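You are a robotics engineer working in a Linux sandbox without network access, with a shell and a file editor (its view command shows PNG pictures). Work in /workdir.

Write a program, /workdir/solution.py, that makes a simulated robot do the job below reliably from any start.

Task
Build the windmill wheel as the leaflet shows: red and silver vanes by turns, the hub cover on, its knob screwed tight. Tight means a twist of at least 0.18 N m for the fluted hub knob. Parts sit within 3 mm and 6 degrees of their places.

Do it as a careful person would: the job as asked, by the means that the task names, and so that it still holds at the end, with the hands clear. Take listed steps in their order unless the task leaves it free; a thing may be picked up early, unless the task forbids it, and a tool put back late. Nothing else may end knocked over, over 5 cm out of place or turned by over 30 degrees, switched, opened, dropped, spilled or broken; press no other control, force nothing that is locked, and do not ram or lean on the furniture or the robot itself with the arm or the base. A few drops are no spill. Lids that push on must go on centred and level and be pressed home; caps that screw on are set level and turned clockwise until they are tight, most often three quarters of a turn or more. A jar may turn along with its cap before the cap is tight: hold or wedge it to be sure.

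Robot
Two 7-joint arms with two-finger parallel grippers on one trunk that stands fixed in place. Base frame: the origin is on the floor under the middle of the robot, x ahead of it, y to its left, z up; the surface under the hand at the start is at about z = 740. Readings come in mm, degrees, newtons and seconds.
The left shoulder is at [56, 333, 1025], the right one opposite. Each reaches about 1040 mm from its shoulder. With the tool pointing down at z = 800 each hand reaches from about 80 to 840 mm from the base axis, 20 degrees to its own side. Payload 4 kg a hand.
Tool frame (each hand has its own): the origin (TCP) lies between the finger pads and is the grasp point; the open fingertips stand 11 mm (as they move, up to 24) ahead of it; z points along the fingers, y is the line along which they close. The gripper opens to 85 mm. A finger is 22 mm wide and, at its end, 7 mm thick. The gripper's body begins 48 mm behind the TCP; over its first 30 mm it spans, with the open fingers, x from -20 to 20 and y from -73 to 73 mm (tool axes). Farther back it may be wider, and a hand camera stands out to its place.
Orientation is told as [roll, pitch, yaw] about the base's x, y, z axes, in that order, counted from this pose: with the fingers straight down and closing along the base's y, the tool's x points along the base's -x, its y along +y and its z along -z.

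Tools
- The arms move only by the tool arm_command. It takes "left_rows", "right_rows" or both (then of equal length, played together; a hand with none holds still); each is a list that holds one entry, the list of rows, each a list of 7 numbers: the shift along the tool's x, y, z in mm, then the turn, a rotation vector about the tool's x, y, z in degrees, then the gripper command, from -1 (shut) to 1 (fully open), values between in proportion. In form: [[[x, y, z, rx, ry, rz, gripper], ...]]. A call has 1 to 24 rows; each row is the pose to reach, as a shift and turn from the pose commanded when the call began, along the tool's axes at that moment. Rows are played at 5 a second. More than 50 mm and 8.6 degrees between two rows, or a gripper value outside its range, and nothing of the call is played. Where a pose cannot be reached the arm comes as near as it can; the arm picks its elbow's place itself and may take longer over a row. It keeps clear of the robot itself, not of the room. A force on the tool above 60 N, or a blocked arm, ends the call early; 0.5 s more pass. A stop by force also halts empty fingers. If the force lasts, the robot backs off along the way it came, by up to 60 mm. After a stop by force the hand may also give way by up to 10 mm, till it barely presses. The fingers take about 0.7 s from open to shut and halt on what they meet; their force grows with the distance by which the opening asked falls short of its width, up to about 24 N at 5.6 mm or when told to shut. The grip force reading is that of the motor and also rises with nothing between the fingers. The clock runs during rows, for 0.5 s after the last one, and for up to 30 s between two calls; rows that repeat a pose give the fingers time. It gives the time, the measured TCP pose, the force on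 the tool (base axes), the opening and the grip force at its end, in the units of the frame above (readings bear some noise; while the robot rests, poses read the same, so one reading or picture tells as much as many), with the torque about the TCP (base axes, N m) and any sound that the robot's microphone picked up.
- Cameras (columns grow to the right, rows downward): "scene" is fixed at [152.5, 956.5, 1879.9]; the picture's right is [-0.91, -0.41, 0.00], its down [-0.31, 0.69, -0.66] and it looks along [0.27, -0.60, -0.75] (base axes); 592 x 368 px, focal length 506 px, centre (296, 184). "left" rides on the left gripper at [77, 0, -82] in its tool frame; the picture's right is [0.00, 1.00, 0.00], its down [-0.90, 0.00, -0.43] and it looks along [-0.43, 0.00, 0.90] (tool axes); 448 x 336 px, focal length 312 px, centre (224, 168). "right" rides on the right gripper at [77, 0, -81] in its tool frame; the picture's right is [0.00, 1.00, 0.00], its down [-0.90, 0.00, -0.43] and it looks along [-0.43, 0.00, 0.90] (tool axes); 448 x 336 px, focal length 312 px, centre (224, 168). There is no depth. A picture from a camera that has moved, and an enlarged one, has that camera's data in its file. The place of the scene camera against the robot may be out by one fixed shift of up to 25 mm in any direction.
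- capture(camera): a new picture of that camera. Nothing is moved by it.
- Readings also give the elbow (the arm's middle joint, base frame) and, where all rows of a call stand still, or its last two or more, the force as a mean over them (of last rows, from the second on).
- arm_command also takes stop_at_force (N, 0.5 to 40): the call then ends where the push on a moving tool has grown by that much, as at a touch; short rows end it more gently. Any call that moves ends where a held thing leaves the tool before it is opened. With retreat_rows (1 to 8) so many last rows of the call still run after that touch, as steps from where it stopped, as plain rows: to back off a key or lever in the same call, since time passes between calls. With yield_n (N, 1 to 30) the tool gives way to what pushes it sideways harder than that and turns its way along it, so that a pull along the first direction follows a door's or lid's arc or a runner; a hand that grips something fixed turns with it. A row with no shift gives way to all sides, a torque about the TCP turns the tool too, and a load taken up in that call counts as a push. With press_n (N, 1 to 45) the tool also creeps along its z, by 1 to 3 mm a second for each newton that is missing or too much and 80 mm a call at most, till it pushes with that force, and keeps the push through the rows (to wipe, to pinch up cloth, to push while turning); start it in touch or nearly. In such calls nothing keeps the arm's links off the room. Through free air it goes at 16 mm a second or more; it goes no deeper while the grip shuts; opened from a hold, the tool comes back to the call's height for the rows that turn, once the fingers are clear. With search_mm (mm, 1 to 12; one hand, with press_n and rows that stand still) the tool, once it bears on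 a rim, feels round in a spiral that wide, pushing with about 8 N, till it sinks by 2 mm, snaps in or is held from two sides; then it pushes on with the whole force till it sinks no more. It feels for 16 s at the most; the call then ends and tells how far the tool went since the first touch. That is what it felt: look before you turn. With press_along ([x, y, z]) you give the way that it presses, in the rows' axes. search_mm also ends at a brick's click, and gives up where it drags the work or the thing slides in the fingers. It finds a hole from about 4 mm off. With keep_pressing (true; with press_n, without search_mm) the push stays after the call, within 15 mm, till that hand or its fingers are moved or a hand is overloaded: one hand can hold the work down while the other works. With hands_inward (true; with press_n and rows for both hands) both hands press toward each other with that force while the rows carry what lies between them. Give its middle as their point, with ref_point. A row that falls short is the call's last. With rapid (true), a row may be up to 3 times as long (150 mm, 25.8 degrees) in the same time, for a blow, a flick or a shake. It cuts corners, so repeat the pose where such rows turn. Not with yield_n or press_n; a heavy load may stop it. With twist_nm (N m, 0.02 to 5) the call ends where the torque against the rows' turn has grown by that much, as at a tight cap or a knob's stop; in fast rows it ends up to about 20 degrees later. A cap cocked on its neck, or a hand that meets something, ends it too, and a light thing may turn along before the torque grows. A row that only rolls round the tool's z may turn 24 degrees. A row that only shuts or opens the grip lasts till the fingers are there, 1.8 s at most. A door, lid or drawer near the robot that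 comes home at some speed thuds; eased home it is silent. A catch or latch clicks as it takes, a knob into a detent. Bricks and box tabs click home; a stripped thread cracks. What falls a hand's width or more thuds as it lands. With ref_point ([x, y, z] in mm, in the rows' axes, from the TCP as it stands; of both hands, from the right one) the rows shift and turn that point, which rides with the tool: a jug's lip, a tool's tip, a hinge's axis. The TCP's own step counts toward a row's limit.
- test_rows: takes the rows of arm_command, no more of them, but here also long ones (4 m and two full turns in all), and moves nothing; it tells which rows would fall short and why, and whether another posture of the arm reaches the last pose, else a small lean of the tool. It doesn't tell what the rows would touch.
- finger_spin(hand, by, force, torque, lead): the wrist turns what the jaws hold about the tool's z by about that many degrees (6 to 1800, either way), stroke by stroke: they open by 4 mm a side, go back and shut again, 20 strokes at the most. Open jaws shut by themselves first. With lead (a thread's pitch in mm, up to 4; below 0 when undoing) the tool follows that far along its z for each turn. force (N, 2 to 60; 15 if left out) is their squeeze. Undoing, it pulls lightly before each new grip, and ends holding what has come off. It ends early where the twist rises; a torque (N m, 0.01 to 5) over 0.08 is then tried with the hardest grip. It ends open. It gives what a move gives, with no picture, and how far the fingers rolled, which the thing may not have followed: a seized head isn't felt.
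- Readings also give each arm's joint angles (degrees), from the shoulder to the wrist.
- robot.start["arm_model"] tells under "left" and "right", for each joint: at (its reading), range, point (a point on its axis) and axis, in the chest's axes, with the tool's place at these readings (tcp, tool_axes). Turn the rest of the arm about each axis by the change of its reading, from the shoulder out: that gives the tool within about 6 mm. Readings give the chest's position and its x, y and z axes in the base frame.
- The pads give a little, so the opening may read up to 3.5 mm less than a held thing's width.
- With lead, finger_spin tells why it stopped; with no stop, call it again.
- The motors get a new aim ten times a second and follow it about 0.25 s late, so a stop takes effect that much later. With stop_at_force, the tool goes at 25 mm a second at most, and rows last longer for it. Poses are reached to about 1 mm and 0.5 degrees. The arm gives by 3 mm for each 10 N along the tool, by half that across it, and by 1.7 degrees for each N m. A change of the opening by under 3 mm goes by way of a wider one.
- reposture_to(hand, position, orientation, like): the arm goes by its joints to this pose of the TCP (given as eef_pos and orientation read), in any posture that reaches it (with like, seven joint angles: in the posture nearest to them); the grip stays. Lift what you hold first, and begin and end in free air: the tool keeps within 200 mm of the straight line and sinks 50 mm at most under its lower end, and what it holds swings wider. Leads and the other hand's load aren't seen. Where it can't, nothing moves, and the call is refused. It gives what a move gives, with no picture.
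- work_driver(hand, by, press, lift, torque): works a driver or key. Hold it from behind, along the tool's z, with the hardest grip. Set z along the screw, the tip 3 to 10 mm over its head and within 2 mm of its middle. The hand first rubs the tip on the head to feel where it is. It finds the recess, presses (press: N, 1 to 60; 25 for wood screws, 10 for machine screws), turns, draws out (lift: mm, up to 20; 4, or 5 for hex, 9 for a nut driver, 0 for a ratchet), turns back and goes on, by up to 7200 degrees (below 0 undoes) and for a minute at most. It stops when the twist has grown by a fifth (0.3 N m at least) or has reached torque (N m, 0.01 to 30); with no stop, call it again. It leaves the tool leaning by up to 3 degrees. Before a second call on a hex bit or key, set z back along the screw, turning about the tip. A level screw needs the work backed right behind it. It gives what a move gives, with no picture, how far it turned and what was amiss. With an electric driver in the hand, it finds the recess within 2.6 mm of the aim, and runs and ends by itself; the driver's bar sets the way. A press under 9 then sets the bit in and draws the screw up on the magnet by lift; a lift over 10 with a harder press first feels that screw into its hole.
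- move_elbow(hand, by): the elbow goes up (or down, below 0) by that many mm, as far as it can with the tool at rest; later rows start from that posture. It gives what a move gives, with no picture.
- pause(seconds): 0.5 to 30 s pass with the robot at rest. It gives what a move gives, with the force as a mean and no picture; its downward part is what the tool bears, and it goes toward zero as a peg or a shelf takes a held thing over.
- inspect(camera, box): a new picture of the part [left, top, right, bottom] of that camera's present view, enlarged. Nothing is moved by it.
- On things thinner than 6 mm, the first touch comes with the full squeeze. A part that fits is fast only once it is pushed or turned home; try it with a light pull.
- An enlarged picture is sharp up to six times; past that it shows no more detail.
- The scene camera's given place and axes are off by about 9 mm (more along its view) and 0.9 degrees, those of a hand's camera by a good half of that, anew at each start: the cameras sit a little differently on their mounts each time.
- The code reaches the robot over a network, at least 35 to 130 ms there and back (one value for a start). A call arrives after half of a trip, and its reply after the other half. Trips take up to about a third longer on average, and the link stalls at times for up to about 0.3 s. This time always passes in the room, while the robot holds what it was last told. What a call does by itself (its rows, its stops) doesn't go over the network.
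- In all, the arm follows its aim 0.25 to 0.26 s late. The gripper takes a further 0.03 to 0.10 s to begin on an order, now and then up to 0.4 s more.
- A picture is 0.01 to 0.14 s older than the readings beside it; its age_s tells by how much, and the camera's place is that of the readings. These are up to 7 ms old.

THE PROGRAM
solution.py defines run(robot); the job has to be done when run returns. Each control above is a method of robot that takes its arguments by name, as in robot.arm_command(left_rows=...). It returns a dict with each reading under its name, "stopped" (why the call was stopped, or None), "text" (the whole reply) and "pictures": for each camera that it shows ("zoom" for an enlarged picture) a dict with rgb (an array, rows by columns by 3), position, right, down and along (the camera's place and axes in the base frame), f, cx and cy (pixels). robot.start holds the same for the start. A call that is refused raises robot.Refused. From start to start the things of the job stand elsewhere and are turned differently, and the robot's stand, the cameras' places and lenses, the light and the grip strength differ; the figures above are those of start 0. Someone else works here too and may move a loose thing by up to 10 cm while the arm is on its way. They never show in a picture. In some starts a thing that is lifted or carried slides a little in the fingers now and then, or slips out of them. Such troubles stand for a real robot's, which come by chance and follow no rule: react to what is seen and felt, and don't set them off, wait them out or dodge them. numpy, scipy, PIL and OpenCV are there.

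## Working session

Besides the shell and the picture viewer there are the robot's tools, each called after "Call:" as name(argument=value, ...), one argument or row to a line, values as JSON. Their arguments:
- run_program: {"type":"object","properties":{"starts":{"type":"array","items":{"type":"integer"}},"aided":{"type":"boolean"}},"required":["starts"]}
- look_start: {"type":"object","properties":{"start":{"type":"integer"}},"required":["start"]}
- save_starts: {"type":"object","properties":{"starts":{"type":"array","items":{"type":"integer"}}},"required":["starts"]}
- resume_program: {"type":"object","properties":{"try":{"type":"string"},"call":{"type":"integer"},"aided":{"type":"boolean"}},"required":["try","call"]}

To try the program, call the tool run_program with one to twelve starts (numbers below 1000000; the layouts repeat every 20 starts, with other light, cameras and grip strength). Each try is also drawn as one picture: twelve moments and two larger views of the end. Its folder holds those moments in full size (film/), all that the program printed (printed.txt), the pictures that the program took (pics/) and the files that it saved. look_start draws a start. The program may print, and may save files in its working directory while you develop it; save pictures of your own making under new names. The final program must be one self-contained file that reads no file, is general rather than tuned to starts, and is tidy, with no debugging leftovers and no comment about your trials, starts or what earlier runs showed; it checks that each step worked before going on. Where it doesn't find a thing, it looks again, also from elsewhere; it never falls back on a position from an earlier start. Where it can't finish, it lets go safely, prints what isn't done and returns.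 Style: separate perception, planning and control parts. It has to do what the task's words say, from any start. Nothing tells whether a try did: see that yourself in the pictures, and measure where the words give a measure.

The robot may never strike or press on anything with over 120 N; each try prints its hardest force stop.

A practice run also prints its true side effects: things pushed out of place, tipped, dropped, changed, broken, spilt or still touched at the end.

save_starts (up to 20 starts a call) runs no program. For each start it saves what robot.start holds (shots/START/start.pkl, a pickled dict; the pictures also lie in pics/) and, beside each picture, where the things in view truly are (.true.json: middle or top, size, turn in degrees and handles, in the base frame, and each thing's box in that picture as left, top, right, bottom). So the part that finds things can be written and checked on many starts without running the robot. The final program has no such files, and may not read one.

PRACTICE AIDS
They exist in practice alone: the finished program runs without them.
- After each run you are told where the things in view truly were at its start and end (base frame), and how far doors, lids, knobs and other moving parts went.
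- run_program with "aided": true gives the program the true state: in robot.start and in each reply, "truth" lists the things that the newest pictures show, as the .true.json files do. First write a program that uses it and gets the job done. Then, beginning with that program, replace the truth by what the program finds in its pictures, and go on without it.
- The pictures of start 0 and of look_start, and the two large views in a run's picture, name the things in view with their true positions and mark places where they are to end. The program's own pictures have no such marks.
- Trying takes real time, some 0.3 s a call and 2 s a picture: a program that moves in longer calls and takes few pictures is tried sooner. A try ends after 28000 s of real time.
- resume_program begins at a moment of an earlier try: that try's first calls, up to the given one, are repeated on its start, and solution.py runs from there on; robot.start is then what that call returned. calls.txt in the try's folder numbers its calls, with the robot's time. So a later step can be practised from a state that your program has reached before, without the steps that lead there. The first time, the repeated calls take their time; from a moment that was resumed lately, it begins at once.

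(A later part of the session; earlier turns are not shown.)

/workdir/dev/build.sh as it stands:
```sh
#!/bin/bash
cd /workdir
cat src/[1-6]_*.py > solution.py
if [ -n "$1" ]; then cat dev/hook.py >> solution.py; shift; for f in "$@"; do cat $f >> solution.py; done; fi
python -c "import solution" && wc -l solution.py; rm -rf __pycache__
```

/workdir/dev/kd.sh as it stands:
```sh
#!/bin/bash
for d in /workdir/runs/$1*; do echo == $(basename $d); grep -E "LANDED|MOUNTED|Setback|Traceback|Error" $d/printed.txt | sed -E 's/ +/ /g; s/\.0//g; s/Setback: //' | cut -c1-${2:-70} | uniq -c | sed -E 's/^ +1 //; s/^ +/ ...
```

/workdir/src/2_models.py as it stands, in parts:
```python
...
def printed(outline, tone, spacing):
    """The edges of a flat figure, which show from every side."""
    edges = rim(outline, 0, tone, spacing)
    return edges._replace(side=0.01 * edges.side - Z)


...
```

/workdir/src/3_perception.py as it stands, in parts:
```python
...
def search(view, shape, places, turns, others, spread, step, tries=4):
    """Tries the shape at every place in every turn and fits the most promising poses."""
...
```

View /workdir/v/wedge.png

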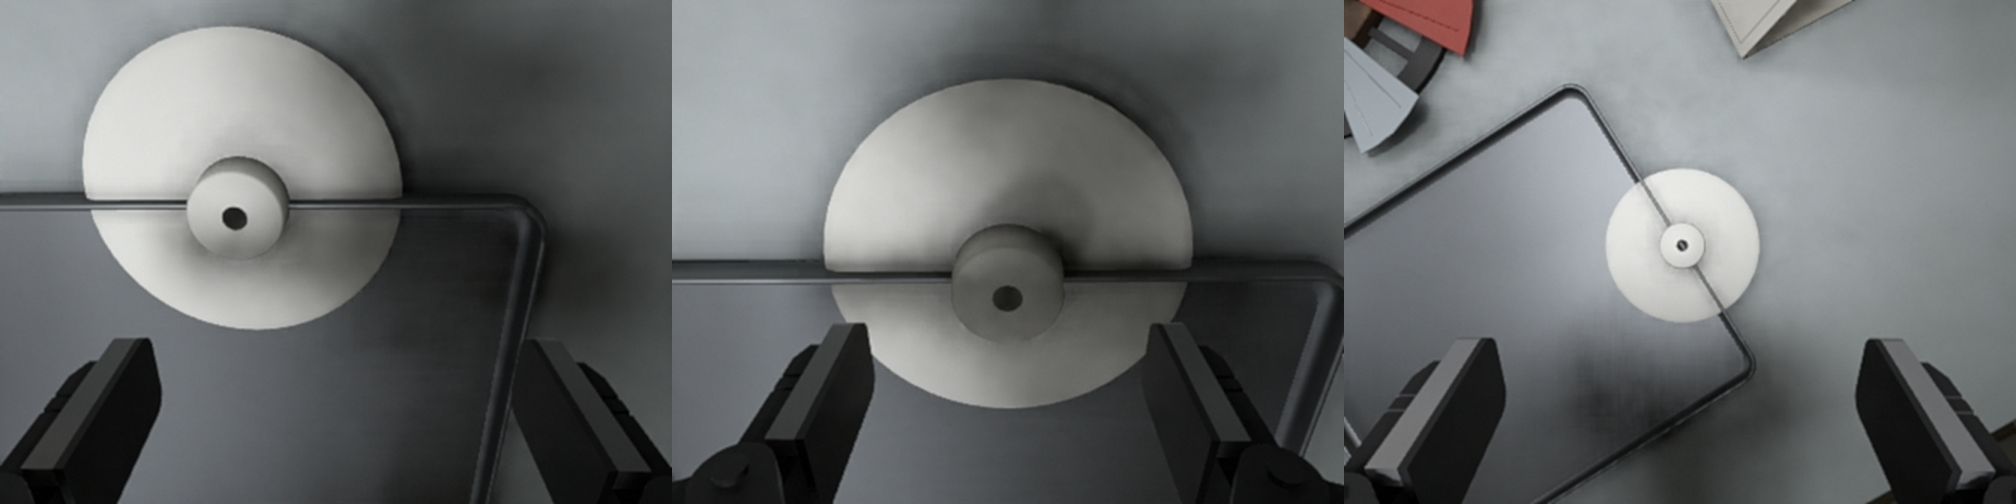

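```bash
cd /workdir && awk 'length > 100' src/*.py; dev/build.sh && (time python dev/t2.py) 2>&1 | tail -26 | cut -c1-220; dev/build.sh dev dev/x_knobdrop.py
```

```text
2048 solution.py
0 cal33 onw0 l l21 r l | r l l r | r | l | left 135 lean 0 tw 67 rest -61 36 face -0 0.0 10.3
1 cal33 onw0 l l10 l r6 | l l l10 r | r | l | right 135 lean 0 tw 66 rest 69 36 face -0 0.0 10.0
2 cal33 onw0 l l l r | l r l r | r | l | left 135 lean 0 tw 63 rest -63 36 face -0 0.0 10.0
3 cal33 onw0 l20 l10 l10 r | r10 r l20 r | r | l12 | right 135 lean 0 tw 75 rest 164 18 face -270 0.1 8.9
4 cal33 onw0 l l l r | l r l r | r | l | right 135 lean 0 tw 67 rest 97 36 face -0 0.0 9.7
5 cal33 onw0 l l10 r l | l r l r | r | l | left 135 lean 0 tw 63 rest -97 36 face -0 0.0 9.4
6 cal33 onw0 l l l r | l l10 l r | r | l | left 135 lean 0 tw 63 rest -65 36 face -0 0.0 12.5
7 cal33 onw0 l l l r | l l l r | r | l12 | right 135 lean 0 tw 66 rest 78 36 face 0 0.0 11.4
8 cal33 onw0 l l r10 l | r r l r10 | r | l | left 135 lean 0 tw 70 rest -66 36 face 0 0.0 11.7
9 cal33 onw0 l10 l l10 r | r10 r l10 r | r12 | l12 | right 135 lean 0 tw 62 rest 111 36 face -0 0.0 9.6
10 cal33 onw0 l l l r | l r10 l r10 | r | l | left 135 lean 0 tw 67 rest -68 36 face 0 0.0 10.4
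11 cal33 onw0 l28 l20 r12 l12 | r10 r l20 r10 | r12 | l36 | right 135 lean 0 tw 69 rest 113 36 face -0 0.0 8.9
12 cal33 onw0 r21 l28 r10 l10 | r10 l28 r r10 | r12 | l24 | right 135 lean 0 tw 66 rest 110 36 face -0 0.0 9.9
13 cal33 onw0 l10 r l10 l21 | l10 r l r | r12 | l24 | right 135 lean 0 tw 61 rest 105 36 face -0 0.0 9.6
14 cal33 onw0 l10 l l r | l r l r | r | l | left 135 lean 0 tw 65 rest -97 36 face 0 0.0 11.7
15 cal33 onw0 l l r l10 | l l l r | r | l | right 135 lean 0 tw 66 rest 68 36 face 0 0.0 9.7
16 cal33 onw0 l l l r | l r l r | r | l12 | left 135 lean 0 tw 67 rest -60 36 face -0 0.0 10.4
17 cal33 onw0 l l l10 r | r l r l | r | l | left 135 lean 0 tw 61 rest -68 36 face 0 0.0 11.0
18 cal33 onw0 l l l r | l l r r | r | l | right 135 lean 0 tw 68 rest 106 36 face 0 0.0 10.2
19 cal33 onw0 l l r l | l10 r l l | r | l | left 135 lean 0 tw 67 rest -70 36 face -0 0.0 8.9

real	3m30.561s
user	3m29.122s
sys	0m2.748s
2144 solution.py
```

Call:
run_program(
  starts=[46,57,48],
  aided=true,
)

```text
start 46: the program ran to its end; ended at 338 s after 195 calls; force stops 0; side effects: none; picture: runs/033_start46/film.png
truly, at the start (base frame, mm): windmill wheel frame middle [603.0, 10.0, 771.0], turned -88.0 degrees; silver windmill vane middle [552.0, 464.0, 756.0], turned 2.0 degrees; red windmill vane middle [557.0, 297.0, 756.0], turned 2.0 degrees; silver windmill vane middle [554.0, 381.0, 756.0], turned 2.0 degrees; red windmill vane middle [459.0, -208.0, 756.0], turned 171.0 degrees; silver windmill vane middle [698.0, 469.0, 756.0], turned 2.0 degrees; red windmill vane middle [708.0, 352.0, 756.0], turned -58.0 degrees; silver windmill vane middle [502.0, -413.0, 756.0], turned -4.0 degrees; red windmill vane middle [509.0, -329.0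, 756.0], turned -4.0 degrees; windmill hub cover middle [668.0, -297.0, 754.0], turned -156.0 degrees; fluted hub knob middle [566.0, 190.0, 752.0], turned 75.0 degrees; windmill vane tray middle [632.0, 383.0, 747.0], turned -88.0 degrees; windmill parts tray middle [587.0, -335.0, 747.0], turned -94.0 degrees
truly, at the end (base frame, mm): windmill wheel frame middle [603.0, 10.0, 771.0], turned -88.0 degrees; silver windmill vane middle [552.0, 465.0, 756.0], turned 2.0 degrees; red windmill vane middle [557.0, 308.0, 756.0], turned 18.0 degrees; silver windmill vane middle [554.0, 381.0, 756.0], turned 2.0 degrees; red windmill vane middle [459.0, -208.0, 756.0], turned 171.0 degrees; silver windmill vane middle [699.0, 469.0, 756.0], turned 2.0 degrees; red windmill vane middle [708.0, 352.0, 756.0], turned -58.0 degrees; silver windmill vane middle [502.0, -413.0, 756.0], turned -4.0 degrees; red windmill vane middle [509.0, -329.0, 756.0], turned -4.0 degrees; windmill hub cover middle [668.0, -297.0, 754.0], turned -156.0 degrees; fluted hub knob middle [575.0, 219.0, 755.0], turned 118.0 degrees; windmill parts tray middle [587.0, -335.0, 747.0], turned -94.0 degrees; windmill vane tray middle [633.0, 384.0, 747.0], turned -88.0 degrees
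                                                                                                                                                                                                                                                                                                                                                                                                                                                                                                                                                                                                                                                                                                                                                                                                                                                                                                                                                                                                                                                                                                                                                                                                                                                                                                                                                                                                                                                                                                                                                                                                                                                                                                                                                                                                                                                                                                                                                                                                                                                                                                                                                                                                                                                                                                                                                                                                                                                                                                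                                                                                   
cpu 85 views 44

start 57: the program ran to its end; ended at 398 s after 233 calls; force stops 0; side effects: none; picture: runs/033_start57/film.png
truly, at the start (base frame, mm): windmill wheel frame middle [620.0, -22.0, 771.0], turned -91.0 degrees; silver windmill vane middle [517.0, 419.0, 756.0], turned 0.0 degrees; red windmill vane middle [608.0, 183.0, 754.0], turned -179.0 degrees; silver windmill vane middle [517.0, 335.0, 756.0], turned 0.0 degrees; red windmill vane middle [563.0, -239.0, 756.0], turned -18.0 degrees; silver windmill vane middle [664.0, 419.0, 756.0], turned 0.0 degrees; red windmill vane middle [664.0, 335.0, 756.0], turned 0.0 degrees; silver windmill vane middle [512.0, -398.0, 756.0], turned -18.0 degrees; red windmill vane middle [537.0, -318.0, 756.0], turned -18.0 degrees; windmill hub cover middle [700.0, -309.0, 754.0], turned 177.0 degrees; fluted hub knob middle [708.0, 151.0, 752.0], turned 32.0 degrees; windmill vane tray middle [595.0, 335.0, 747.0], turned -90.0 degrees; windmill parts tray middle [612.0, -342.0, 747.0], turned -108.0 degrees
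truly, at the end (base frame, mm): windmill wheel frame middle [620.0, -21.0, 771.0], turned -91.0 degrees; silver windmill vane middle [517.0, 419.0, 756.0], turned 0.0 degrees; red windmill vane middle [586.0, 185.0, 754.0], turned -174.0 degrees; silver windmill vane middle [517.0, 335.0, 756.0], turned 0.0 degrees; red windmill vane middle [563.0, -239.0, 756.0], turned -18.0 degrees; silver windmill vane middle [664.0, 419.0, 756.0], turned 0.0 degrees; red windmill vane middle [664.0, 335.0, 756.0], turned 0.0 degrees; silver windmill vane middle [512.0, -398.0, 756.0], turned -18.0 degrees; red windmill vane middle [537.0, -318.0, 756.0], turned -18.0 degrees; fluted hub knob middle [620.0, -21.0, 811.0], turned 134.0 degrees; windmill vane tray middle [595.0, 335.0, 747.0], turned -90.0 degrees; windmill parts tray middle [612.0, -342.0, 747.0], turned -108.0 degrees
                                                                                                                                                                                                                                                                                                                                                                                                                                                                                                                                                                                                                                                                                                                                                                                                                                                                                                                                                                                                                                                                                                                                                                                                                                                                                                                                                                                                                                                                                                                                                                       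                                                                                                                                                                                                                                                                                                                                                                                                                                                                                                                                                                                                                                                                                                                                                                                                                                                                                                                                                                                                            
cpu 64 views 45

start 48: the program ran to its end; ended at 317 s after 195 calls; force stops 0; side effects: none; picture: runs/033_start48/film.png
truly, at the start (base frame, mm): windmill wheel frame middle [512.0, -32.0, 771.0], turned 1.0 degrees; silver windmill vane middle [475.0, 417.0, 756.0], turned -103.0 degrees; red windmill vane middle [461.0, 177.0, 756.0], turned 118.0 degrees; silver windmill vane middle [477.0, 290.0, 756.0], turned 2.0 degrees; red windmill vane middle [467.0, -254.0, 756.0], turned 170.0 degrees; silver windmill vane middle [609.0, 447.0, 754.0], turned 2.0 degrees; red windmill vane middle [624.0, 294.0, 756.0], turned 2.0 degrees; silver windmill vane middle [393.0, -462.0, 756.0], turned 34.0 degrees; red windmill vane middle [467.0, -345.0, 756.0], turned -6.0 degrees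; windmill hub cover middle [599.0, -316.0, 754.0], turned -6.0 degrees; fluted hub knob middle [730.0, 227.0, 752.0], turned 103.0 degrees; windmill vane tray middle [556.0, 292.0, 747.0], turned -88.0 degrees; windmill parts tray middle [544.0, -353.0, 747.0], turned -96.0 degrees
truly, at the end (base frame, mm): windmill wheel frame middle [512.0, -32.0, 771.0], turned 1.0 degrees; silver windmill vane middle [475.0, 417.0, 756.0], turned -104.0 degrees; red windmill vane middle [461.0, 178.0, 756.0], turned 117.0 degrees; silver windmill vane middle [477.0, 290.0, 756.0], turned 2.0 degrees; red windmill vane middle [467.0, -254.0, 756.0], turned 170.0 degrees; silver windmill vane middle [609.0, 447.0, 754.0], turned 2.0 degrees; silver windmill vane middle [393.0, -462.0, 756.0], turned 34.0 degrees; red windmill vane middle [467.0, -345.0, 756.0], turned -6.0 degrees; windmill hub cover middle [599.0, -316.0, 754.0], turned -6.0 degrees; fluted hub knob middle [785.0, 437.0, 755.0], turned -115.0 degrees; windmill parts tray middle [544.0, -353.0, 747.0], turned -96.0 degrees; windmill vane tray middle [555.0, 292.0, 747.0], turned -88.0 degrees
                                                                                                                                                                                                                                                                                                                                                                                                                                                                                                                                                                                                                                                                                                                                                                                                                                                                                                                                                                                                                                                                                                                                                                                                                                                                          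                                                                                                                                                                                                                                                                                                                                                                                                                                                                                                                                                                                                                                                                                                                                                                                                                                                                                                                                                                                                                                                                                                                                                                                                                                                                                                         
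cpu 55 views 48
```

```bash
cd /workdir && dev/kd.sh 033 70 50
```

```text
== 033_start46
MOUNTED taking [((566, 190, 752), 0, 75)] True
LANDED [((505, 181, 752), 180, -141)]
MOUNTED taking [((505, 181, 752), 180, -141)] True
LANDED [((521, 271, 756), 180, 131)]
MOUNTED taking [((521, 271, 756), 180, 131)] True
LANDED [((558, 193, 752), 180, -135)]
MOUNTED taking [((558, 193, 752), 180, -135)] True
LANDED [((571, 201, 752), 180, -132)]
MOUNTED taking [((571, 201, 752), 180, -132)] True
LANDED [((669, 190, 752), 180, -133)]
MOUNTED taking [((669, 190, 752), 180, -133)] True
LANDED [((582, 220, 755), 60, 88)]
the knob does not lie where it was seen before
MOUNTED taking [((582, 220, 755), 60, 88)] True
the grip on the knob is 25 mm wide
MOUNTED taking [((579, 220, 755), 60, 101)] True
the fingers met something above the knob
MOUNTED taking [((579, 220, 755), 60, 101)] True
the grip on the knob is 27 mm wide
MOUNTED taking [((577, 220, 755), 60, 107)] True
the grip on the knob is 26 mm wide
== 033_start48
MOUNTED taking [((730, 227, 752), 0, 103)] True
LANDED [((788, 188, 755), 90, 102)]
MOUNTED taking [((788, 188, 755), 90, 102)] False
relay
MOUNTED taking [((741, 260, 752), 0, 135)] True
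LANDED [((728, 208, 754), 16, 135)]
MOUNTED taking [((728, 208, 754), 16, 135)] True
LANDED [((816, 263, 752), 0, -124)]
MOUNTED taking [((816, 263, 752), 0, -124)] True
LANDED [((659, 216, 756), 180, -33)]
MOUNTED taking [((659, 216, 756), 180, -33)] True
the knob has left the left hand
MOUNTED taking [((642, 202, 759), 90, -46)] False
relay
MOUNTED taking [((640, 242, 756), 0, 176)] True
LANDED [((785, 437, 755), 90, -115)]
the knob cannot be gripped as planned
no knob can be gripped
the knob cannot be gripped as planned
no knob can be gripped
the knob cannot be gripped as planned
== 033_start57
MOUNTED taking [((708, 151, 752), 0, 32)] True
LANDED [((592, 141, 752), 0, 56)]
MOUNTED taking [((592, 141, 752), 0, 56)] True
LANDED [((690, 155, 755), 90, 130)]
MOUNTED taking [((690, 155, 755), 90, 130)] False
relay
MOUNTED taking [((699, 238, 756), 0, -2)] True
LANDED [((690, 133, 752), 0, 0)]
MOUNTED taking [((690, 133, 752), 0, 0)] True
LANDED [((697, 119, 752), 0, 1)]
MOUNTED taking [((697, 119, 752), 0, 1)] True
LANDED [((689, 148, 752), 0, -45)]
MOUNTED taking [((689, 148, 752), 0, -45)] True
LANDED [((678, 46, 755), 162, 78)]
MOUNTED taking [((678, 46, 755), 162, 78)] True
LANDED [((639, 139, 752), 180, -115)]
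MOUNTED taking [((639, 139, 752), 180, -115)] True
LANDED [((723, 134, 755), 90, 13)]
the knob first has to lie elsewhere
MOUNTED [((620, -21, 811), 0, 134)]
```

```bash
cd /workdir && cat src/3_perception.py
```

```text
# =============================================================================
# Perception
# =============================================================================

# How far a fitted pose may stray from its first guess, in the part's own axes:
# three shifts, then three turns.
ON_TABLE = (30, 30, 0.3, 0.1, 0.1, 20)
UNCALIBRATED = (30, 30, 12, 1.5, 1.5, 20)
LYING = (15, 15, 4, 8, 8, 20)
SEATED = (3, 3, 0.4, 0.4, 0.4, 3)
IN_FINGERS = (2, 0.7, 3, 0.7, 10, 0.7)  # in the tool's axes, about the pinch

FAINT_EDGE = {DARK: 0.03, BRIGHT: 0.015, GREY: 0.003, RED: 0.02, WOOD: 0.015, BROWN: 0.015}
DIRECTIONS = 16
TABLE_DEPTH, TABLE_WIDTH = (200, 1050), (-760, 760)  # the part of the room that is searched
TABLE_CELLS = KDTree(grid(np.arange(*TABLE_DEPTH, 4), np.arange(*TABLE_WIDTH, 4), [TABLE]))

Matches = namedtuple("Matches", "view points tones pixels normals weights offsets")
Sighting = namedtuple("Sighting", "shape pose support count")


def white_balanced(rgb):
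    """The picture without its colour cast, judged by the things that are nearly grey."""
    pixels = rgb[::4, ::4].reshape(-1, 3) + 1
    cast = np.ones(3)
    for limit in (0.4, 0.15):
        lightness = pixels.mean(1)
        grey = (np.ptp(pixels / cast, axis=1) < limit * lightness) & (lightness > 45)
        if grey.sum() > 200:
            cast = np.median(pixels[grey] / lightness[grey, None], axis=0)
    return (rgb / cast).astype(np.float32)


class View:
    """A picture of a hand camera, with the fingers that stand in it."""

    def __init__(self, picture, mount, fingers):
        axes = np.column_stack([picture[key] for key in ("right", "down", "along")])
        self.reported = make_pose(picture["position"], Rotation.from_matrix(axes).as_matrix())
        self.pose = self.reported @ mount
        self.fingers = fingers
        self.focal = picture["f"]
        self.centre = np.array([picture["cx"], picture["cy"]]) - 0.5
        red, green, blue = cv2.split(white_balanced(np.asarray(picture["rgb"], np.float32)))
        self.size = np.array(red.shape[::-1])
        self.channels = [cv2.GaussianBlur(channel, (0, 0), blur) for channel, blur in
                         (((red + green + blue) / 3, 0.7), (red - green, 1.0), (green - blue, 1.0))]
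        self.level = cv2.GaussianBlur(self.channels[LIGHTNESS], (0, 0), 3) + 15
        self.gradients = [[cv2.Scharr(channel, -1, *order, scale=1 / 32)
                           for order in ((1, 0), (0, 1))] for channel in self.channels]
        self.grain = [np.median(np.hypot(*gradient)) for gradient in self.gradients]
        self.edge_maps = {}

    @property
    def eye(self):
        return place(self.pose)

    @cached_property
    def tone_masks(self):
        lightness, redness, yellowness = self.channels
        redness, yellowness = redness / (lightness + 15), yellowness / (lightness + 15)
        grey = np.hypot(redness, yellowness) < 0.2
        light = np.percentile(lightness, 80)
        masks = {DARK: grey & (lightness < 0.6 * light), BRIGHT: grey & (lightness > 0.7 * light),
                 GREY: grey, RED: (redness > 0.3) & (redness > 2 * yellowness),
                 WOOD: (yellowness > 0.13) & (redness > 0.04) & (redness < 1.08 * yellowness),
                 BROWN: (yellowness > 0.1) & (redness > yellowness) & (redness < 2.5 * yellowness)}
        return np.array([masks[tone] for tone in range(len(TONES))])

    @cached_property
    def plain(self):
        """Where the picture is grey and has no edge."""
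        slope = np.hypot(*self.gradients[LIGHTNESS])
        return self.tone_masks[GREY] & (slope < 0.025 * self.level + 2 * self.grain[LIGHTNESS])

    def pixels_of(self, camera_points):
        depth = np.maximum(camera_points[..., 2:], 1e-3)
        return self.centre + self.focal * camera_points[..., :2] / depth

    def project(self, points, poses):
        """Where points of a part show, for one pose of it or for a stack of poses."""
        local = inv(self.pose) @ poses
        turned = points @ local[..., :3, :3].swapaxes(-1, -2)
        return self.pixels_of(turned + local[..., None, :3, 3])

    def scale_at(self, point):
        """Pixels to the mm."""
        return self.focal / max(apply(inv(self.pose), point)[2], 60)

    def covers(self, pixels, border=3):
        return np.all((pixels >= border) & (pixels < self.size - border - 1), axis=-1)

    def shows(self, points):
        return self.covers(self.project(points, np.eye(4))) & self.unhidden(points, [])

    def indices(self, pixels):
        whole = np.clip(pixels + 0.5, 0, self.size - 1).astype(int)
        return whole[..., 1], whole[..., 0]

    def unhidden(self, points, others):
        return ~np.any([thing.hides(self.eye, points, 1.5) for thing in (self.fingers, *others)], 0)

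    def outline(self, edges, poses):
        """The edges' pixels and outward directions, and which of them form the outline."""
        local = inv(self.pose) @ poses
        sight = inv(local)[..., None, :3, 3] - edges.points
        across = np.cross(sight, edges.along)
        across *= np.sign(dot(across, edges.face + edges.side))[..., None]
        normals = unit(across @ local[..., :2, :3].swapaxes(-1, -2))
        pixels = self.project(edges.points, poses)
        shown = dot(sight, edges.face) * dot(sight, edges.side) < 0
        return pixels, normals, shown & self.covers(pixels)

    def edge_strength(self, tone, dx, dy, level, normal):
        """The slope across an edge of this tone, and the trust in it from 0 to 1."""
        channel, sign = TONES[tone]
        slope = -(dx * normal[0] + dy * normal[1])
        slope = sign * slope if sign else np.abs(slope)
        clear = np.maximum(slope - 1.2 * np.abs(dx * normal[1] - dy * normal[0]), 0) ** 2
        return slope, clear / (clear + (FAINT_EDGE[tone] * level + self.grain[channel]) ** 2)

    def edge_profiles(self, tones, probes, normals):
        slopes, trust = np.zeros((2, *probes.shape[:2]))
        for tone in np.unique(tones):
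            rows = tones == tone
            where = [probes[rows, :, 1], probes[rows, :, 0]]
            sampled = [map_coordinates(image, where, order=2, prefilter=False, mode="nearest")
                       for image in (*self.gradients[TONES[tone][0]], self.level)]
            across = normals[rows].T[..., None]
            slopes[rows], trust[rows] = self.edge_strength(tone, *sampled, across)
        return slopes, trust

    def edge_map(self, tone, slack):
        """For each direction, the trust in the best edge within `slack` pixels."""
        if (tone, slack) not in self.edge_maps:
            disc = cv2.getStructuringElement(cv2.MORPH_ELLIPSE, (2 * slack + 1,) * 2)
            gradient, layers = self.gradients[TONES[tone][0]], []
            for normal in heading(np.arange(DIRECTIONS) * 360 / DIRECTIONS).astype(np.float32):
                _, trust = self.edge_strength(tone, *gradient, self.level, normal)
                layers.append(cv2.GaussianBlur(cv2.dilate(trust, disc), (0, 0), slack / 2))
            self.edge_maps[tone, slack] = np.array(layers, np.float16)
        return self.edge_maps[tone, slack]


def match_edges(view, thing, others, reach):
    """Looks for the picture's edge within `reach` pixels of each point of the outline."""
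    edges, points = thing.shape.edges, thing.points
    pixels, normals, shown = view.outline(edges, thing.pose)
    shown[shown] = (view.unhidden(points[shown], others)
                    & ~thing.hides(view.eye, points[shown], -0.7))
    pixels, normals = pixels[shown], normals[shown]
    steps = np.arange(-np.ceil(reach) - 1, np.ceil(reach) + 1.1, 0.5)
    probes = pixels[:, None] + steps[:, None] * normals[:, None]
    slopes, trust = view.edge_profiles(edges.tone[shown], probes, normals)
    before, middle, after = slopes[:, :-2], slopes[:, 1:-1], slopes[:, 2:]
    steps, trust = steps[1:-1], trust[:, 1:-1] * ((middle > before) & (middle >= after))
    merit = trust * np.sqrt(np.abs(middle)) * np.exp(-(steps / reach) ** 2)
    best = np.arange(len(pixels)), merit.argmax(1)
    peak = (after - before)[best] / (np.abs(2 * middle - before - after)[best] + 1e-9)
    offsets = steps[best[1]] + 0.25 * np.clip(peak, -1, 1)
    return Matches(view, edges.points[shown], edges.tone[shown],
                   pixels + offsets[:, None] * normals, normals, trust[best], offsets)


def edge_errors(matches, camera, pose, tolerance):
    """How far the outline is off its matches; what exceeds the tolerance counts ever less."""
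    pixels = matches.view.pixels_of(apply(inv(camera) @ pose, matches.points))
    errors = dot(pixels - matches.pixels, matches.normals) / tolerance
    return np.sign(errors) * np.sqrt(matches.weights * np.log1p(errors ** 2))


def nudged(pose, change):
    return pose @ shift(*change[:3]) @ turn(change[3:])


def support_of(matches, slack=1.5):
    """The share of the outline that the picture bears out."""
    borne_out = matches.weights * np.exp(-(matches.offsets / slack) ** 2)
    return borne_out.sum() / max(len(borne_out), 1)


def fit(shape, guess, views, others, spread, reach=6.0, offset=np.eye(4)):
    """Fits a shape's outline to the pictures, from a guess that is good to `reach` mm.

    With an offset, the guess is the pose of what carries the shape.
    """
    change = np.zeros(6)
    scales = [view.scale_at(place(guess @ offset)) for view in views]

    def matches_within(mm):
        thing = Thing(shape, nudged(guess, change) @ offset)
        return [match_edges(view, thing, others, max(mm * scale, 2.0))
                for view, scale in zip(views, scales)]

    def errors(trial, found, tolerance):
        pose = nudged(guess, trial) @ offset
        return np.concatenate([trial / spread,
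                               *(edge_errors(m, m.view.pose, pose, tolerance) for m in found)])

    for mm in reach * np.array([1, 0.7, 0.4, 0.2, 0]):
        change = least_squares(errors, change, method="lm", ftol=1e-4, max_nfev=120,
                               args=(matches_within(mm), 0.6 + mm * max(scales) / 4)).x
    worst = min(matches_within(0), key=support_of)
    return Sighting(shape, nudged(guess, change) @ offset, support_of(worst), len(worst.points))


def best_fit(shape, guess, views, others, spread, offset=np.eye(4)):
    """The best of a narrow fit and wider ones; the knob's flutes may stand any way."""
    offsets = [offset @ turn(yaw * Z) for yaw in ((0, 15, -15) if shape is KNOB else (0,))]
    return max((fit(shape, guess, views, others, spread, reach, start)
                for reach in (2, 5, 10) for start in offsets), key=lambda found: found.support)


def colour_scores(view, shape, poses):
    """For each pose, the share of the shape's spots that have their colour."""
    points, tones = map(np.array, zip(*shape.spots))
    pixels = view.project(points, poses)
    return np.mean(view.tone_masks[(tones, *view.indices(pixels))] & view.covers(pixels), axis=1)


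def has_its_colour(view, shape, pose):
    """Whether a part is red or not, as it should be, by most of its spots that show."""
    points, tones = map(np.array, zip(*shape.spots))
    red = view.tone_masks[RED][view.indices(view.project(points, pose))]
    shown = view.shows(apply(pose, points)) & (tones != WOOD)
    return np.sum(shown & (red == (tones == RED))) > shown.sum() / 2


def shows_other_face(view, part, others):
    """Whether a vane lies the other way up than thought: its underside has a wooden foot."""
    from_above = unit(apply(inv(part.pose @ BLADE), view.eye))[2]
    if part.shape not in VANES or abs(from_above) < 0.4:
        return False
    points = apply(part.pose, grid(np.arange(46, 92, 2), np.arange(-9, 10, 3), [12]))
    wood = view.tone_masks[WOOD][view.indices(view.project(points, np.eye(4)))]
    foot = np.mean(wood & view.shows(points) & view.unhidden(points, others)) > 0.05
    return foot == (from_above > 0)


def outline_scores(view, shape, poses, slack):
    """For each pose, how much of the outline has a fitting edge nearby."""
    edges = shape.sparse_edges
    pixels, normals, shown = view.outline(edges, poses)
    angles = np.arctan2(normals[..., 1], normals[..., 0]) * DIRECTIONS / (2 * np.pi)
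    where = np.array([np.round(angles).astype(int) % DIRECTIONS, *view.indices(pixels)])
    trust = np.zeros(shown.shape)
    for tone in np.unique(edges.tone):
        columns = edges.tone == tone
        trust[:, columns] = view.edge_map(tone, slack)[tuple(where[:, :, columns])]
    return np.sum(trust * shown, axis=1) / (shown.sum(1) + 10)


def search(view, shape, places, turns, others, spread, step, tries=4):
    """Tries the shape at every place in every turn and fits the most promising poses."""
    poses = [np.empty((0, 4, 4))]
    for axes in turns:
        trials = np.tile(axes, (len(places), 1, 1))
        trials[:, :3, 3] += places
        poses.append(trials[colour_scores(view, shape, trials) >= shape.spot_share])
    poses = np.concatenate(poses)
    if not len(poses):
        return []
    slack = int(np.ceil(0.8 * step * view.scale_at(np.median(poses[:, :3, 3], axis=0))))
    scores = np.concatenate([outline_scores(view, shape, poses[i:i + 2000], slack)
                             for i in range(0, len(poses), 2000)])
    sightings = []
    while len(sightings) < tries and scores.max() > 0.25:
        guess = poses[scores.argmax()]
        scores[norm(poses[:, :2, 3] - guess[:2, 3], axis=1) < 20] = 0
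        sightings.append(fit(shape, guess, [view], others, spread, 2 * step))
    return sorted(sightings, key=lambda sighting: -sighting.support)


def convincing(sighting, support=0.68):
    return sighting.support >= support and sighting.count >= 35


def places_in(view, shape, step, height):
    """The places over the table at which the shape would show in the picture."""
    places = grid(np.arange(*TABLE_DEPTH, step), np.arange(*TABLE_WIDTH, step), [height])
    pixels = view.project(places + 20 * Z, np.eye(4))
    shown = view.covers(pixels, -150 if shape is LEAFLET else 0)
    if shape in VANES or shape is KNOB:
        shown &= view.tone_masks[shape.spots[0][1]][view.indices(pixels)]
    return places[shown]


def find_wheel(view, shape, spread):
    turns = [turn(yaw * Z) for yaw in np.arange(0, shape.period, 4.5)]
    sightings = search(view, shape, places_in(view, shape, 8, TABLE), turns, [], spread, 8, 2)
    return next((s for s in sightings if convincing(s, 0.5) and s.count > 180), None)


def find_leaflet(view):
    places = places_in(view, LEAFLET, 10, TABLE)
    turns = [turn(yaw * Z) for yaw in range(-24, 25, 4)]
    sightings = search(view, LEAFLET, places[places[:, 0] > 550], turns, [], ON_TABLE, 10, 2)
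    return next((sighting for sighting in sightings if convincing(sighting, 0.4)), None)


def fallen_poses(shape):
    """How a part may lie after a fall, but for its place and yaw: on other things, and aslant."""
    if shape not in VANES:
        level = [shift(0, 0, height) for height in np.linspace(TRAY_FLOOR, TABLE + THREAD_START, 5)]
        toppled = [shift(0, 0, TABLE + height) @ turn_about(15.5 * Z, -90 * Y) @ turn(22.5 * Z)
                   for height in (3, 28) if shape is KNOB]
        return level + toppled
    poses = []
    for height, roll in itertools.product((2, 16, 30), (0, 28, 55, 90, 165, -45, -70, -95)):
        slope = 0.6 * (height + 6 - 35 * abs(np.sin(np.radians(roll + BLADE_PITCH))))
        poses.append(shift(0, 0, TABLE + height) @ turn_about(12 * Z, slope * Y) @ rolled(roll))
    return poses


def can_rest(sighting):
    """A knob either stands or lies on its side."""
    return sighting.shape is not KNOB or not 30 < tilt_of(sighting.pose) < 70


def is_new(view, shape, points, others):
    """For each point, whether no known part of this kind shows at its place in the picture."""
    kind = VANES if shape in VANES else (shape,)
    pixels, new = view.project(points, np.eye(4)), np.ones(len(points), bool)
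    for thing in (thing for thing in others if thing.shape in kind):
        gaps = norm(pixels - view.project(12 * Z, thing.pose), axis=1)
        new &= gaps > 12 * view.scale_at(thing.middle)
    return new


def find_parts(view, shape, others, fallen):
    """All the loose parts of this shape that the picture shows, the clearest first."""
    step, tries = {COVER: (6, 3), KNOB: (3, 3)}.get(shape, (4, 3 if fallen else 6))
    sightings = []
    for pose in fallen_poses(shape) if fallen else [shift(0, 0, TRAY_FLOOR)]:
        places = places_in(view, shape, step, pose[2, 3])
        places = places[is_new(view, shape, places + 12 * Z, others)]
        places = places[view.unhidden(places + 20 * Z, others)] * (1, 1, 0)
        yaw_step = 5 if shape in VANES else 15 if is_toppled(Thing(shape, pose)) else 360
        turns = [turn(yaw * Z) @ pose for yaw in range(0, 360, yaw_step)]
        sightings += search(view, shape, places, turns, others, LYING, step, tries)
    sightings.sort(key=lambda sighting: (0.5 - sighting.support) * sighting.count)
    return [sighting for sighting in filter(can_rest, sightings)
            if convincing(sighting) and has_its_colour(view, shape, sighting.pose)]


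def calibrate(views, wheel_poses):
    """Finds how the camera sits on its mount from the wheel's pose in several pictures.

    Returns the correction, the wheel's pose and the worst picture's error in pixels.
    """
    first = level_pose((*wheel_poses[0][:2, 3], TABLE), yaw_of(wheel_poses[0]))
    found = [match_edges(view, Thing(WHEEL, turned_like(pose, first, WHEEL.period)), [], 2.0)
             for view, pose in zip(views, wheel_poses)]
    spread = np.array([8, 8, 12, 1, 1, 1, *ON_TABLE])

    def picture_errors(trial, tolerance):
        mount, wheel = nudged(np.eye(4), trial[:6]), nudged(first, trial[6:])
        return [edge_errors(m, m.view.reported @ mount, wheel, tolerance) for m in found]

    def all_errors(trial, tolerance):
        return np.concatenate([trial / spread, *picture_errors(trial, tolerance)])

    change = np.zeros(12)
    for tolerance in (20, 4, 1, 0.5):
        change = least_squares(all_errors, change, method="lm", args=(tolerance,)).x
    worst = max(np.median(np.abs(errors)) for errors in picture_errors(change, 1.0))
    return nudged(np.eye(4), change[:6]), nudged(first, change[6:]), worst


def cells_under(points):
    return TABLE_CELLS.query(points * (1, 1, 0) + TABLE * Z)[1]


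@dataclass(eq=False)
class Seat:
    """The place of one part in the wheel."""
    shape: Shape
    offset: np.ndarray
    entry: float  # how far above its seat the part first meets the wheel
    filled: bool = False


class Scene:
    """What is known of the things on the table."""

    def __init__(self):
        self.wheel = self.leaflet = None
        self.wheel_lost = False
        self.loose = []
        self.table = np.zeros(len(TABLE_CELLS.data), bool)  # between things that lay on it
        self.bare = np.zeros(len(TABLE_CELLS.data), bool)
        pocket = shift(POCKET_MIDDLE, 0, POCKET_FLOOR)
        self.seats = [Seat(VANES[k % 2], turn(45 * k * Z) @ pocket, HUB_TOP - POCKET_FLOOR)
                      for k in range(8)]
        self.seats += [Seat(COVER, shift(0, 0, COVER_SEAT), STUD_TOP - COVER_SEAT),
                       Seat(KNOB, shift(0, 0, THREAD_START), STUD_TOP - THREAD_START)]

    def pose_of(self, seat):
        return self.wheel.pose @ seat.offset

    def open_seats(self, shape):
        return [seat for seat in self.seats if seat.shape is shape and not seat.filled]

    def filled_seats(self):
        return [seat for seat in self.seats if seat.filled]

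    def lying(self, shape):
        return [part for part in self.loose if part.shape is shape]

    def is_missing(self, shape):
        return len(self.open_seats(shape)) > len(self.lying(shape))

    def mounted(self, wheel_pose, without=None):
        return [Thing(seat.shape, wheel_pose @ seat.offset) for seat in self.filled_seats()
                if seat is not without]

    def things(self, without=None):
        known = [self.wheel, self.leaflet, *self.loose]
        known += self.mounted(self.wheel.pose, without) if self.wheel else []
        return [thing for thing in known if thing and thing is not without]

    def is_bare(self, points):
        if self.wheel_lost and norm(points - place(self.wheel.pose), axis=1).min() < 230:
            return False
        return (self.table & self.bare)[cells_under(points)].all()

    def table_spots(self, step):
        spots = grid(np.arange(*TABLE_DEPTH, step), np.arange(*TABLE_WIDTH, step), [TABLE])
        return spots[self.table[cells_under(spots)]]

    def extend_table(self, part):
        cells = TABLE_CELLS.data
        known = np.vstack([cells[self.table], self.wheel.points, part.points])[:, :2]
        sides = ConvexHull(known).equations
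        self.table = np.all(cells[:, :2] @ sides[:, :2].T + sides[:, 2] < 0.01, axis=1)

    def lift_off(self, part):
        self.loose.remove(part)
        if tilt_of(part.pose) < 4 and part.pose[2, 3] < TRAY_FLOOR + 3:
            self.bare |= part.contains(TABLE_CELLS.data + 12 * Z, 15)

    def forget_near(self, point):
        self.loose = [part for part in self.loose if norm(place(part.pose)[:2] - point[:2]) > 110]

    def take_in(self, view, lost=None):
        """Learns what a picture from high above shows, and looks harder for a lost shape."""
        if view.shows(self.wheel.points).mean() > 0.8:
            if self.locate_wheel(view) and lost in (COVER, KNOB):
                for seat in self.open_seats(lost):
                    seat.filled = self.shows_seated(view, seat)
        for shape in reversed(PARTS):
            self.add_parts(view, shape, fallen=shape is lost)
        cells = TABLE_CELLS.data
        shown = view.shows(cells)
        self.bare[shown] = view.plain[view.indices(view.project(cells[shown], np.eye(4)))]

    def track_wheel(self, view, in_front=(), guess=None):
        """Measures the wheel anew, provided that it has moved only a little."""
        guess = self.wheel.pose if guess is None else guess
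        for reach in (3, 10):
            others = [*self.mounted(guess), *self.loose, *in_front]
            sighting = fit(WHEEL, guess, [view], others, ON_TABLE, reach)
            self.wheel_lost = not convincing(sighting, 0.55)
            if not self.wheel_lost:
                self.wheel.pose = level_pose((*sighting.pose[:2, 3], TABLE), yaw_of(sighting.pose))
                break
        return not self.wheel_lost

    def locate_wheel(self, view):
        """Measures the wheel anew, wherever it is in a picture from high above."""
        parts = self.mounted(np.eye(4))
        shape = assembly_shape([Thing(WHEEL, np.eye(4)), *parts]) if parts else WHEEL
        if not self.track_wheel(view) and (found := find_wheel(view, shape, ON_TABLE)):
            self.track_wheel(view, guess=turned_like(found.pose, self.wheel.pose, shape.period))
        return not self.wheel_lost

    def add_parts(self, view, shape, fallen):
        if not self.is_missing(shape):
            return
        for sighting in find_parts(view, shape, self.things(), fallen):
            part = Thing(shape, sighting.pose)
            new, = is_new(view, shape, apply(part.pose, [12 * Z]), self.things())
            if new and self.is_missing(shape):
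                self.loose.append(part)
                self.extend_table(part)

    def track_part(self, views, part):
        """Measures a loose part anew; forgets it if it is no longer there.

        The hand's shadow dims the outline, so less of it will do for a part that has not moved.
        """
        if shows_other_face(views[0], part, self.things(part)):
            part.pose = part.pose @ rolled(180)
        sighting = best_fit(part.shape, part.pose, views, self.things(part), LYING)
        unmoved = (level_distance(sighting.pose, part.pose) < 5
                   and tilt_of(inv(part.pose) @ sighting.pose) < 12)
        if (convincing(sighting, 0.4 if unmoved else 0.6)
                and has_its_colour(views[0], part.shape, sighting.pose)):
            part.pose = sighting.pose
        else:
            self.loose.remove(part)
            self.add_parts(views[-1], part.shape, fallen=True)
        return part in self.loose

    def shows_seated(self, view, seat):
        """Whether the picture shows the seat's part level and in its place."""
        target = Thing(seat.shape, self.pose_of(seat))
        level, free = (best_fit(seat.shape, target.pose, [view], self.things(seat), spread)
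                       for spread in (SEATED, LYING))
        return (level.support > max(free.support - 0.2, 0.45)
                and has_its_colour(view, seat.shape, level.pose)
                and not shows_other_face(view, target, self.things(seat))
                and norm(Thing(seat.shape, level.pose).middle - target.middle) < 2.5)


def measure_load(view, tool, load):
    """Where a held part sits in the tool frame, or None if the picture does not tell."""
    best = best_fit(load.shape, tool @ PINCH, [view], [], IN_FINGERS, inv(PINCH) @ load.pose)
    return inv(tool) @ best.pose if best.support > 0.45 and best.count > 10 else None
```

```bash
cd /workdir && python - <<'E'
import re,glob,numpy as np
rows=[]
for f in sorted(glob.glob('runs/0[23]*/printed.txt')):
    if int(f[5:8])<24: continue
    L=open(f).read().split('\n')
    for i,l in enumerate(L):
        m=re.search(r'FIT track_part ([\d.]+)/(\d+) knob \[\s*([-\d.]+)\s+([-\d.]+)\s+([-\d.]+)\s*\] yaw \S+ tilt ([\d.]+) ERR.*true tilt (\d+)',l)
        if m: rows.append((f[5:18],'close_view' in L[i-2] or 'view_from' in L[i-2],float(m[1]),float(m[5]),float(m[6]),int(m[7])))
for r in rows:
    if r[5]>100 or 30<r[5]<80: print(r)
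z=np.array([r[3] for r in rows if r[5]<20 and r[2]>0.4 and not r[1]]); print('second',np.sort(z).round(1))
z=np.array([r[3] for r in rows if r[5]<20 and r[2]>0.4 and r[1]]); print('first',np.sort(z).round(1))
E
```

```text
('032_start44/p', True, 0.93, 739.3, 0.5, 180)
('032_start44/p', False, 0.01, 739.2, 0.4, 180)
('032_start44/p', True, 0.92, 739.4, 1.9, 180)
('032_start44/p', False, 0.78, 738.1, 1.2, 180)
('032_start44/p', True, 0.91, 739.2, 3.5, 180)
('032_start44/p', False, 0.72, 738.3, 0.7, 180)
('032_start44/p', True, 0.93, 739.3, 2.9, 180)
('032_start44/p', False, 0.74, 738.4, 1.0, 180)
('032_start44/p', True, 0.93, 734.9, 2.7, 180)
('032_start44/p', False, 0.79, 734.4, 1.7, 180)
('033_start46/p', True, 0.94, 734.1, 2.5, 180)
('033_start46/p', False, 0.74, 733.9, 3.8, 180)
('033_start46/p', True, 0.67, 739.6, 4.1, 180)
('033_start46/p', False, 0.6, 738.4, 1.6, 180)
('033_start46/p', True, 0.95, 734.1, 0.7, 180)
('033_start46/p', False, 0.78, 733.8, 0.7, 180)
('033_start46/p', True, 0.95, 734.5, 0.8, 180)
('033_start46/p', False, 0.73, 734.0, 0.5, 180)
('033_start46/p', True, 0.95, 733.7, 1.3, 180)
('033_start46/p', False, 0.8, 733.9, 0.6, 180)
('033_start46/p', True, 0.54, 744.4, 15.0, 60)
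('033_start46/p', True, 0.61, 738.3, 9.4, 60)
('033_start46/p', False, 0.48, 742.0, 11.0, 60)
('033_start46/p', True, 0.69, 737.0, 8.8, 60)
('033_start46/p', False, 0.42, 736.9, 13.9, 60)
('033_start46/p', True, 0.7, 736.8, 15.0, 60)
('033_start46/p', False, 0.46, 741.5, 9.0, 60)
('033_start46/p', True, 0.61, 738.3, 6.8, 60)
('033_start46/p', False, 0.49, 742.0, 7.8, 60)
('033_start48/p', True, 0.93, 739.7, 2.4, 180)
('033_start48/p', False, 0.77, 739.4, 3.0, 180)
('033_start57/p', True, 0.9, 739.3, 13.1, 162)
('033_start57/p', False, 0.68, 738.8, 16.6, 162)
('033_start57/p', True, 0.95, 735.4, 1.1, 180)
('033_start57/p', False, 0.83, 734.6, 1.6, 180)
second [738.1 738.8 738.9 739.  739.1 739.5 739.8 739.9 739.9 740.  740.  740.
 740.  740.1 740.3 740.3 740.5 740.6 740.7 741.1 741.1 741.2 742.  742.2
 742.3 742.3 742.5 742.5 742.8 742.9 743.  743.1 743.2 743.5 744.  744.1
 744.2 744.4 744.6 744.6 744.7 745.1 775.2 776.  797.1 798.4]
first [737.9 738.8 739.1 739.4 740.  740.1 740.1 740.1 740.2 740.3 740.3 740.5
 740.9 741.2 741.2 741.4 741.5 741.5 741.5 741.6 742.2 743.  743.3 743.7
 744.8 745.2 745.3 745.3 745.3 745.4 745.4 746.2 798.1 799. ]
```

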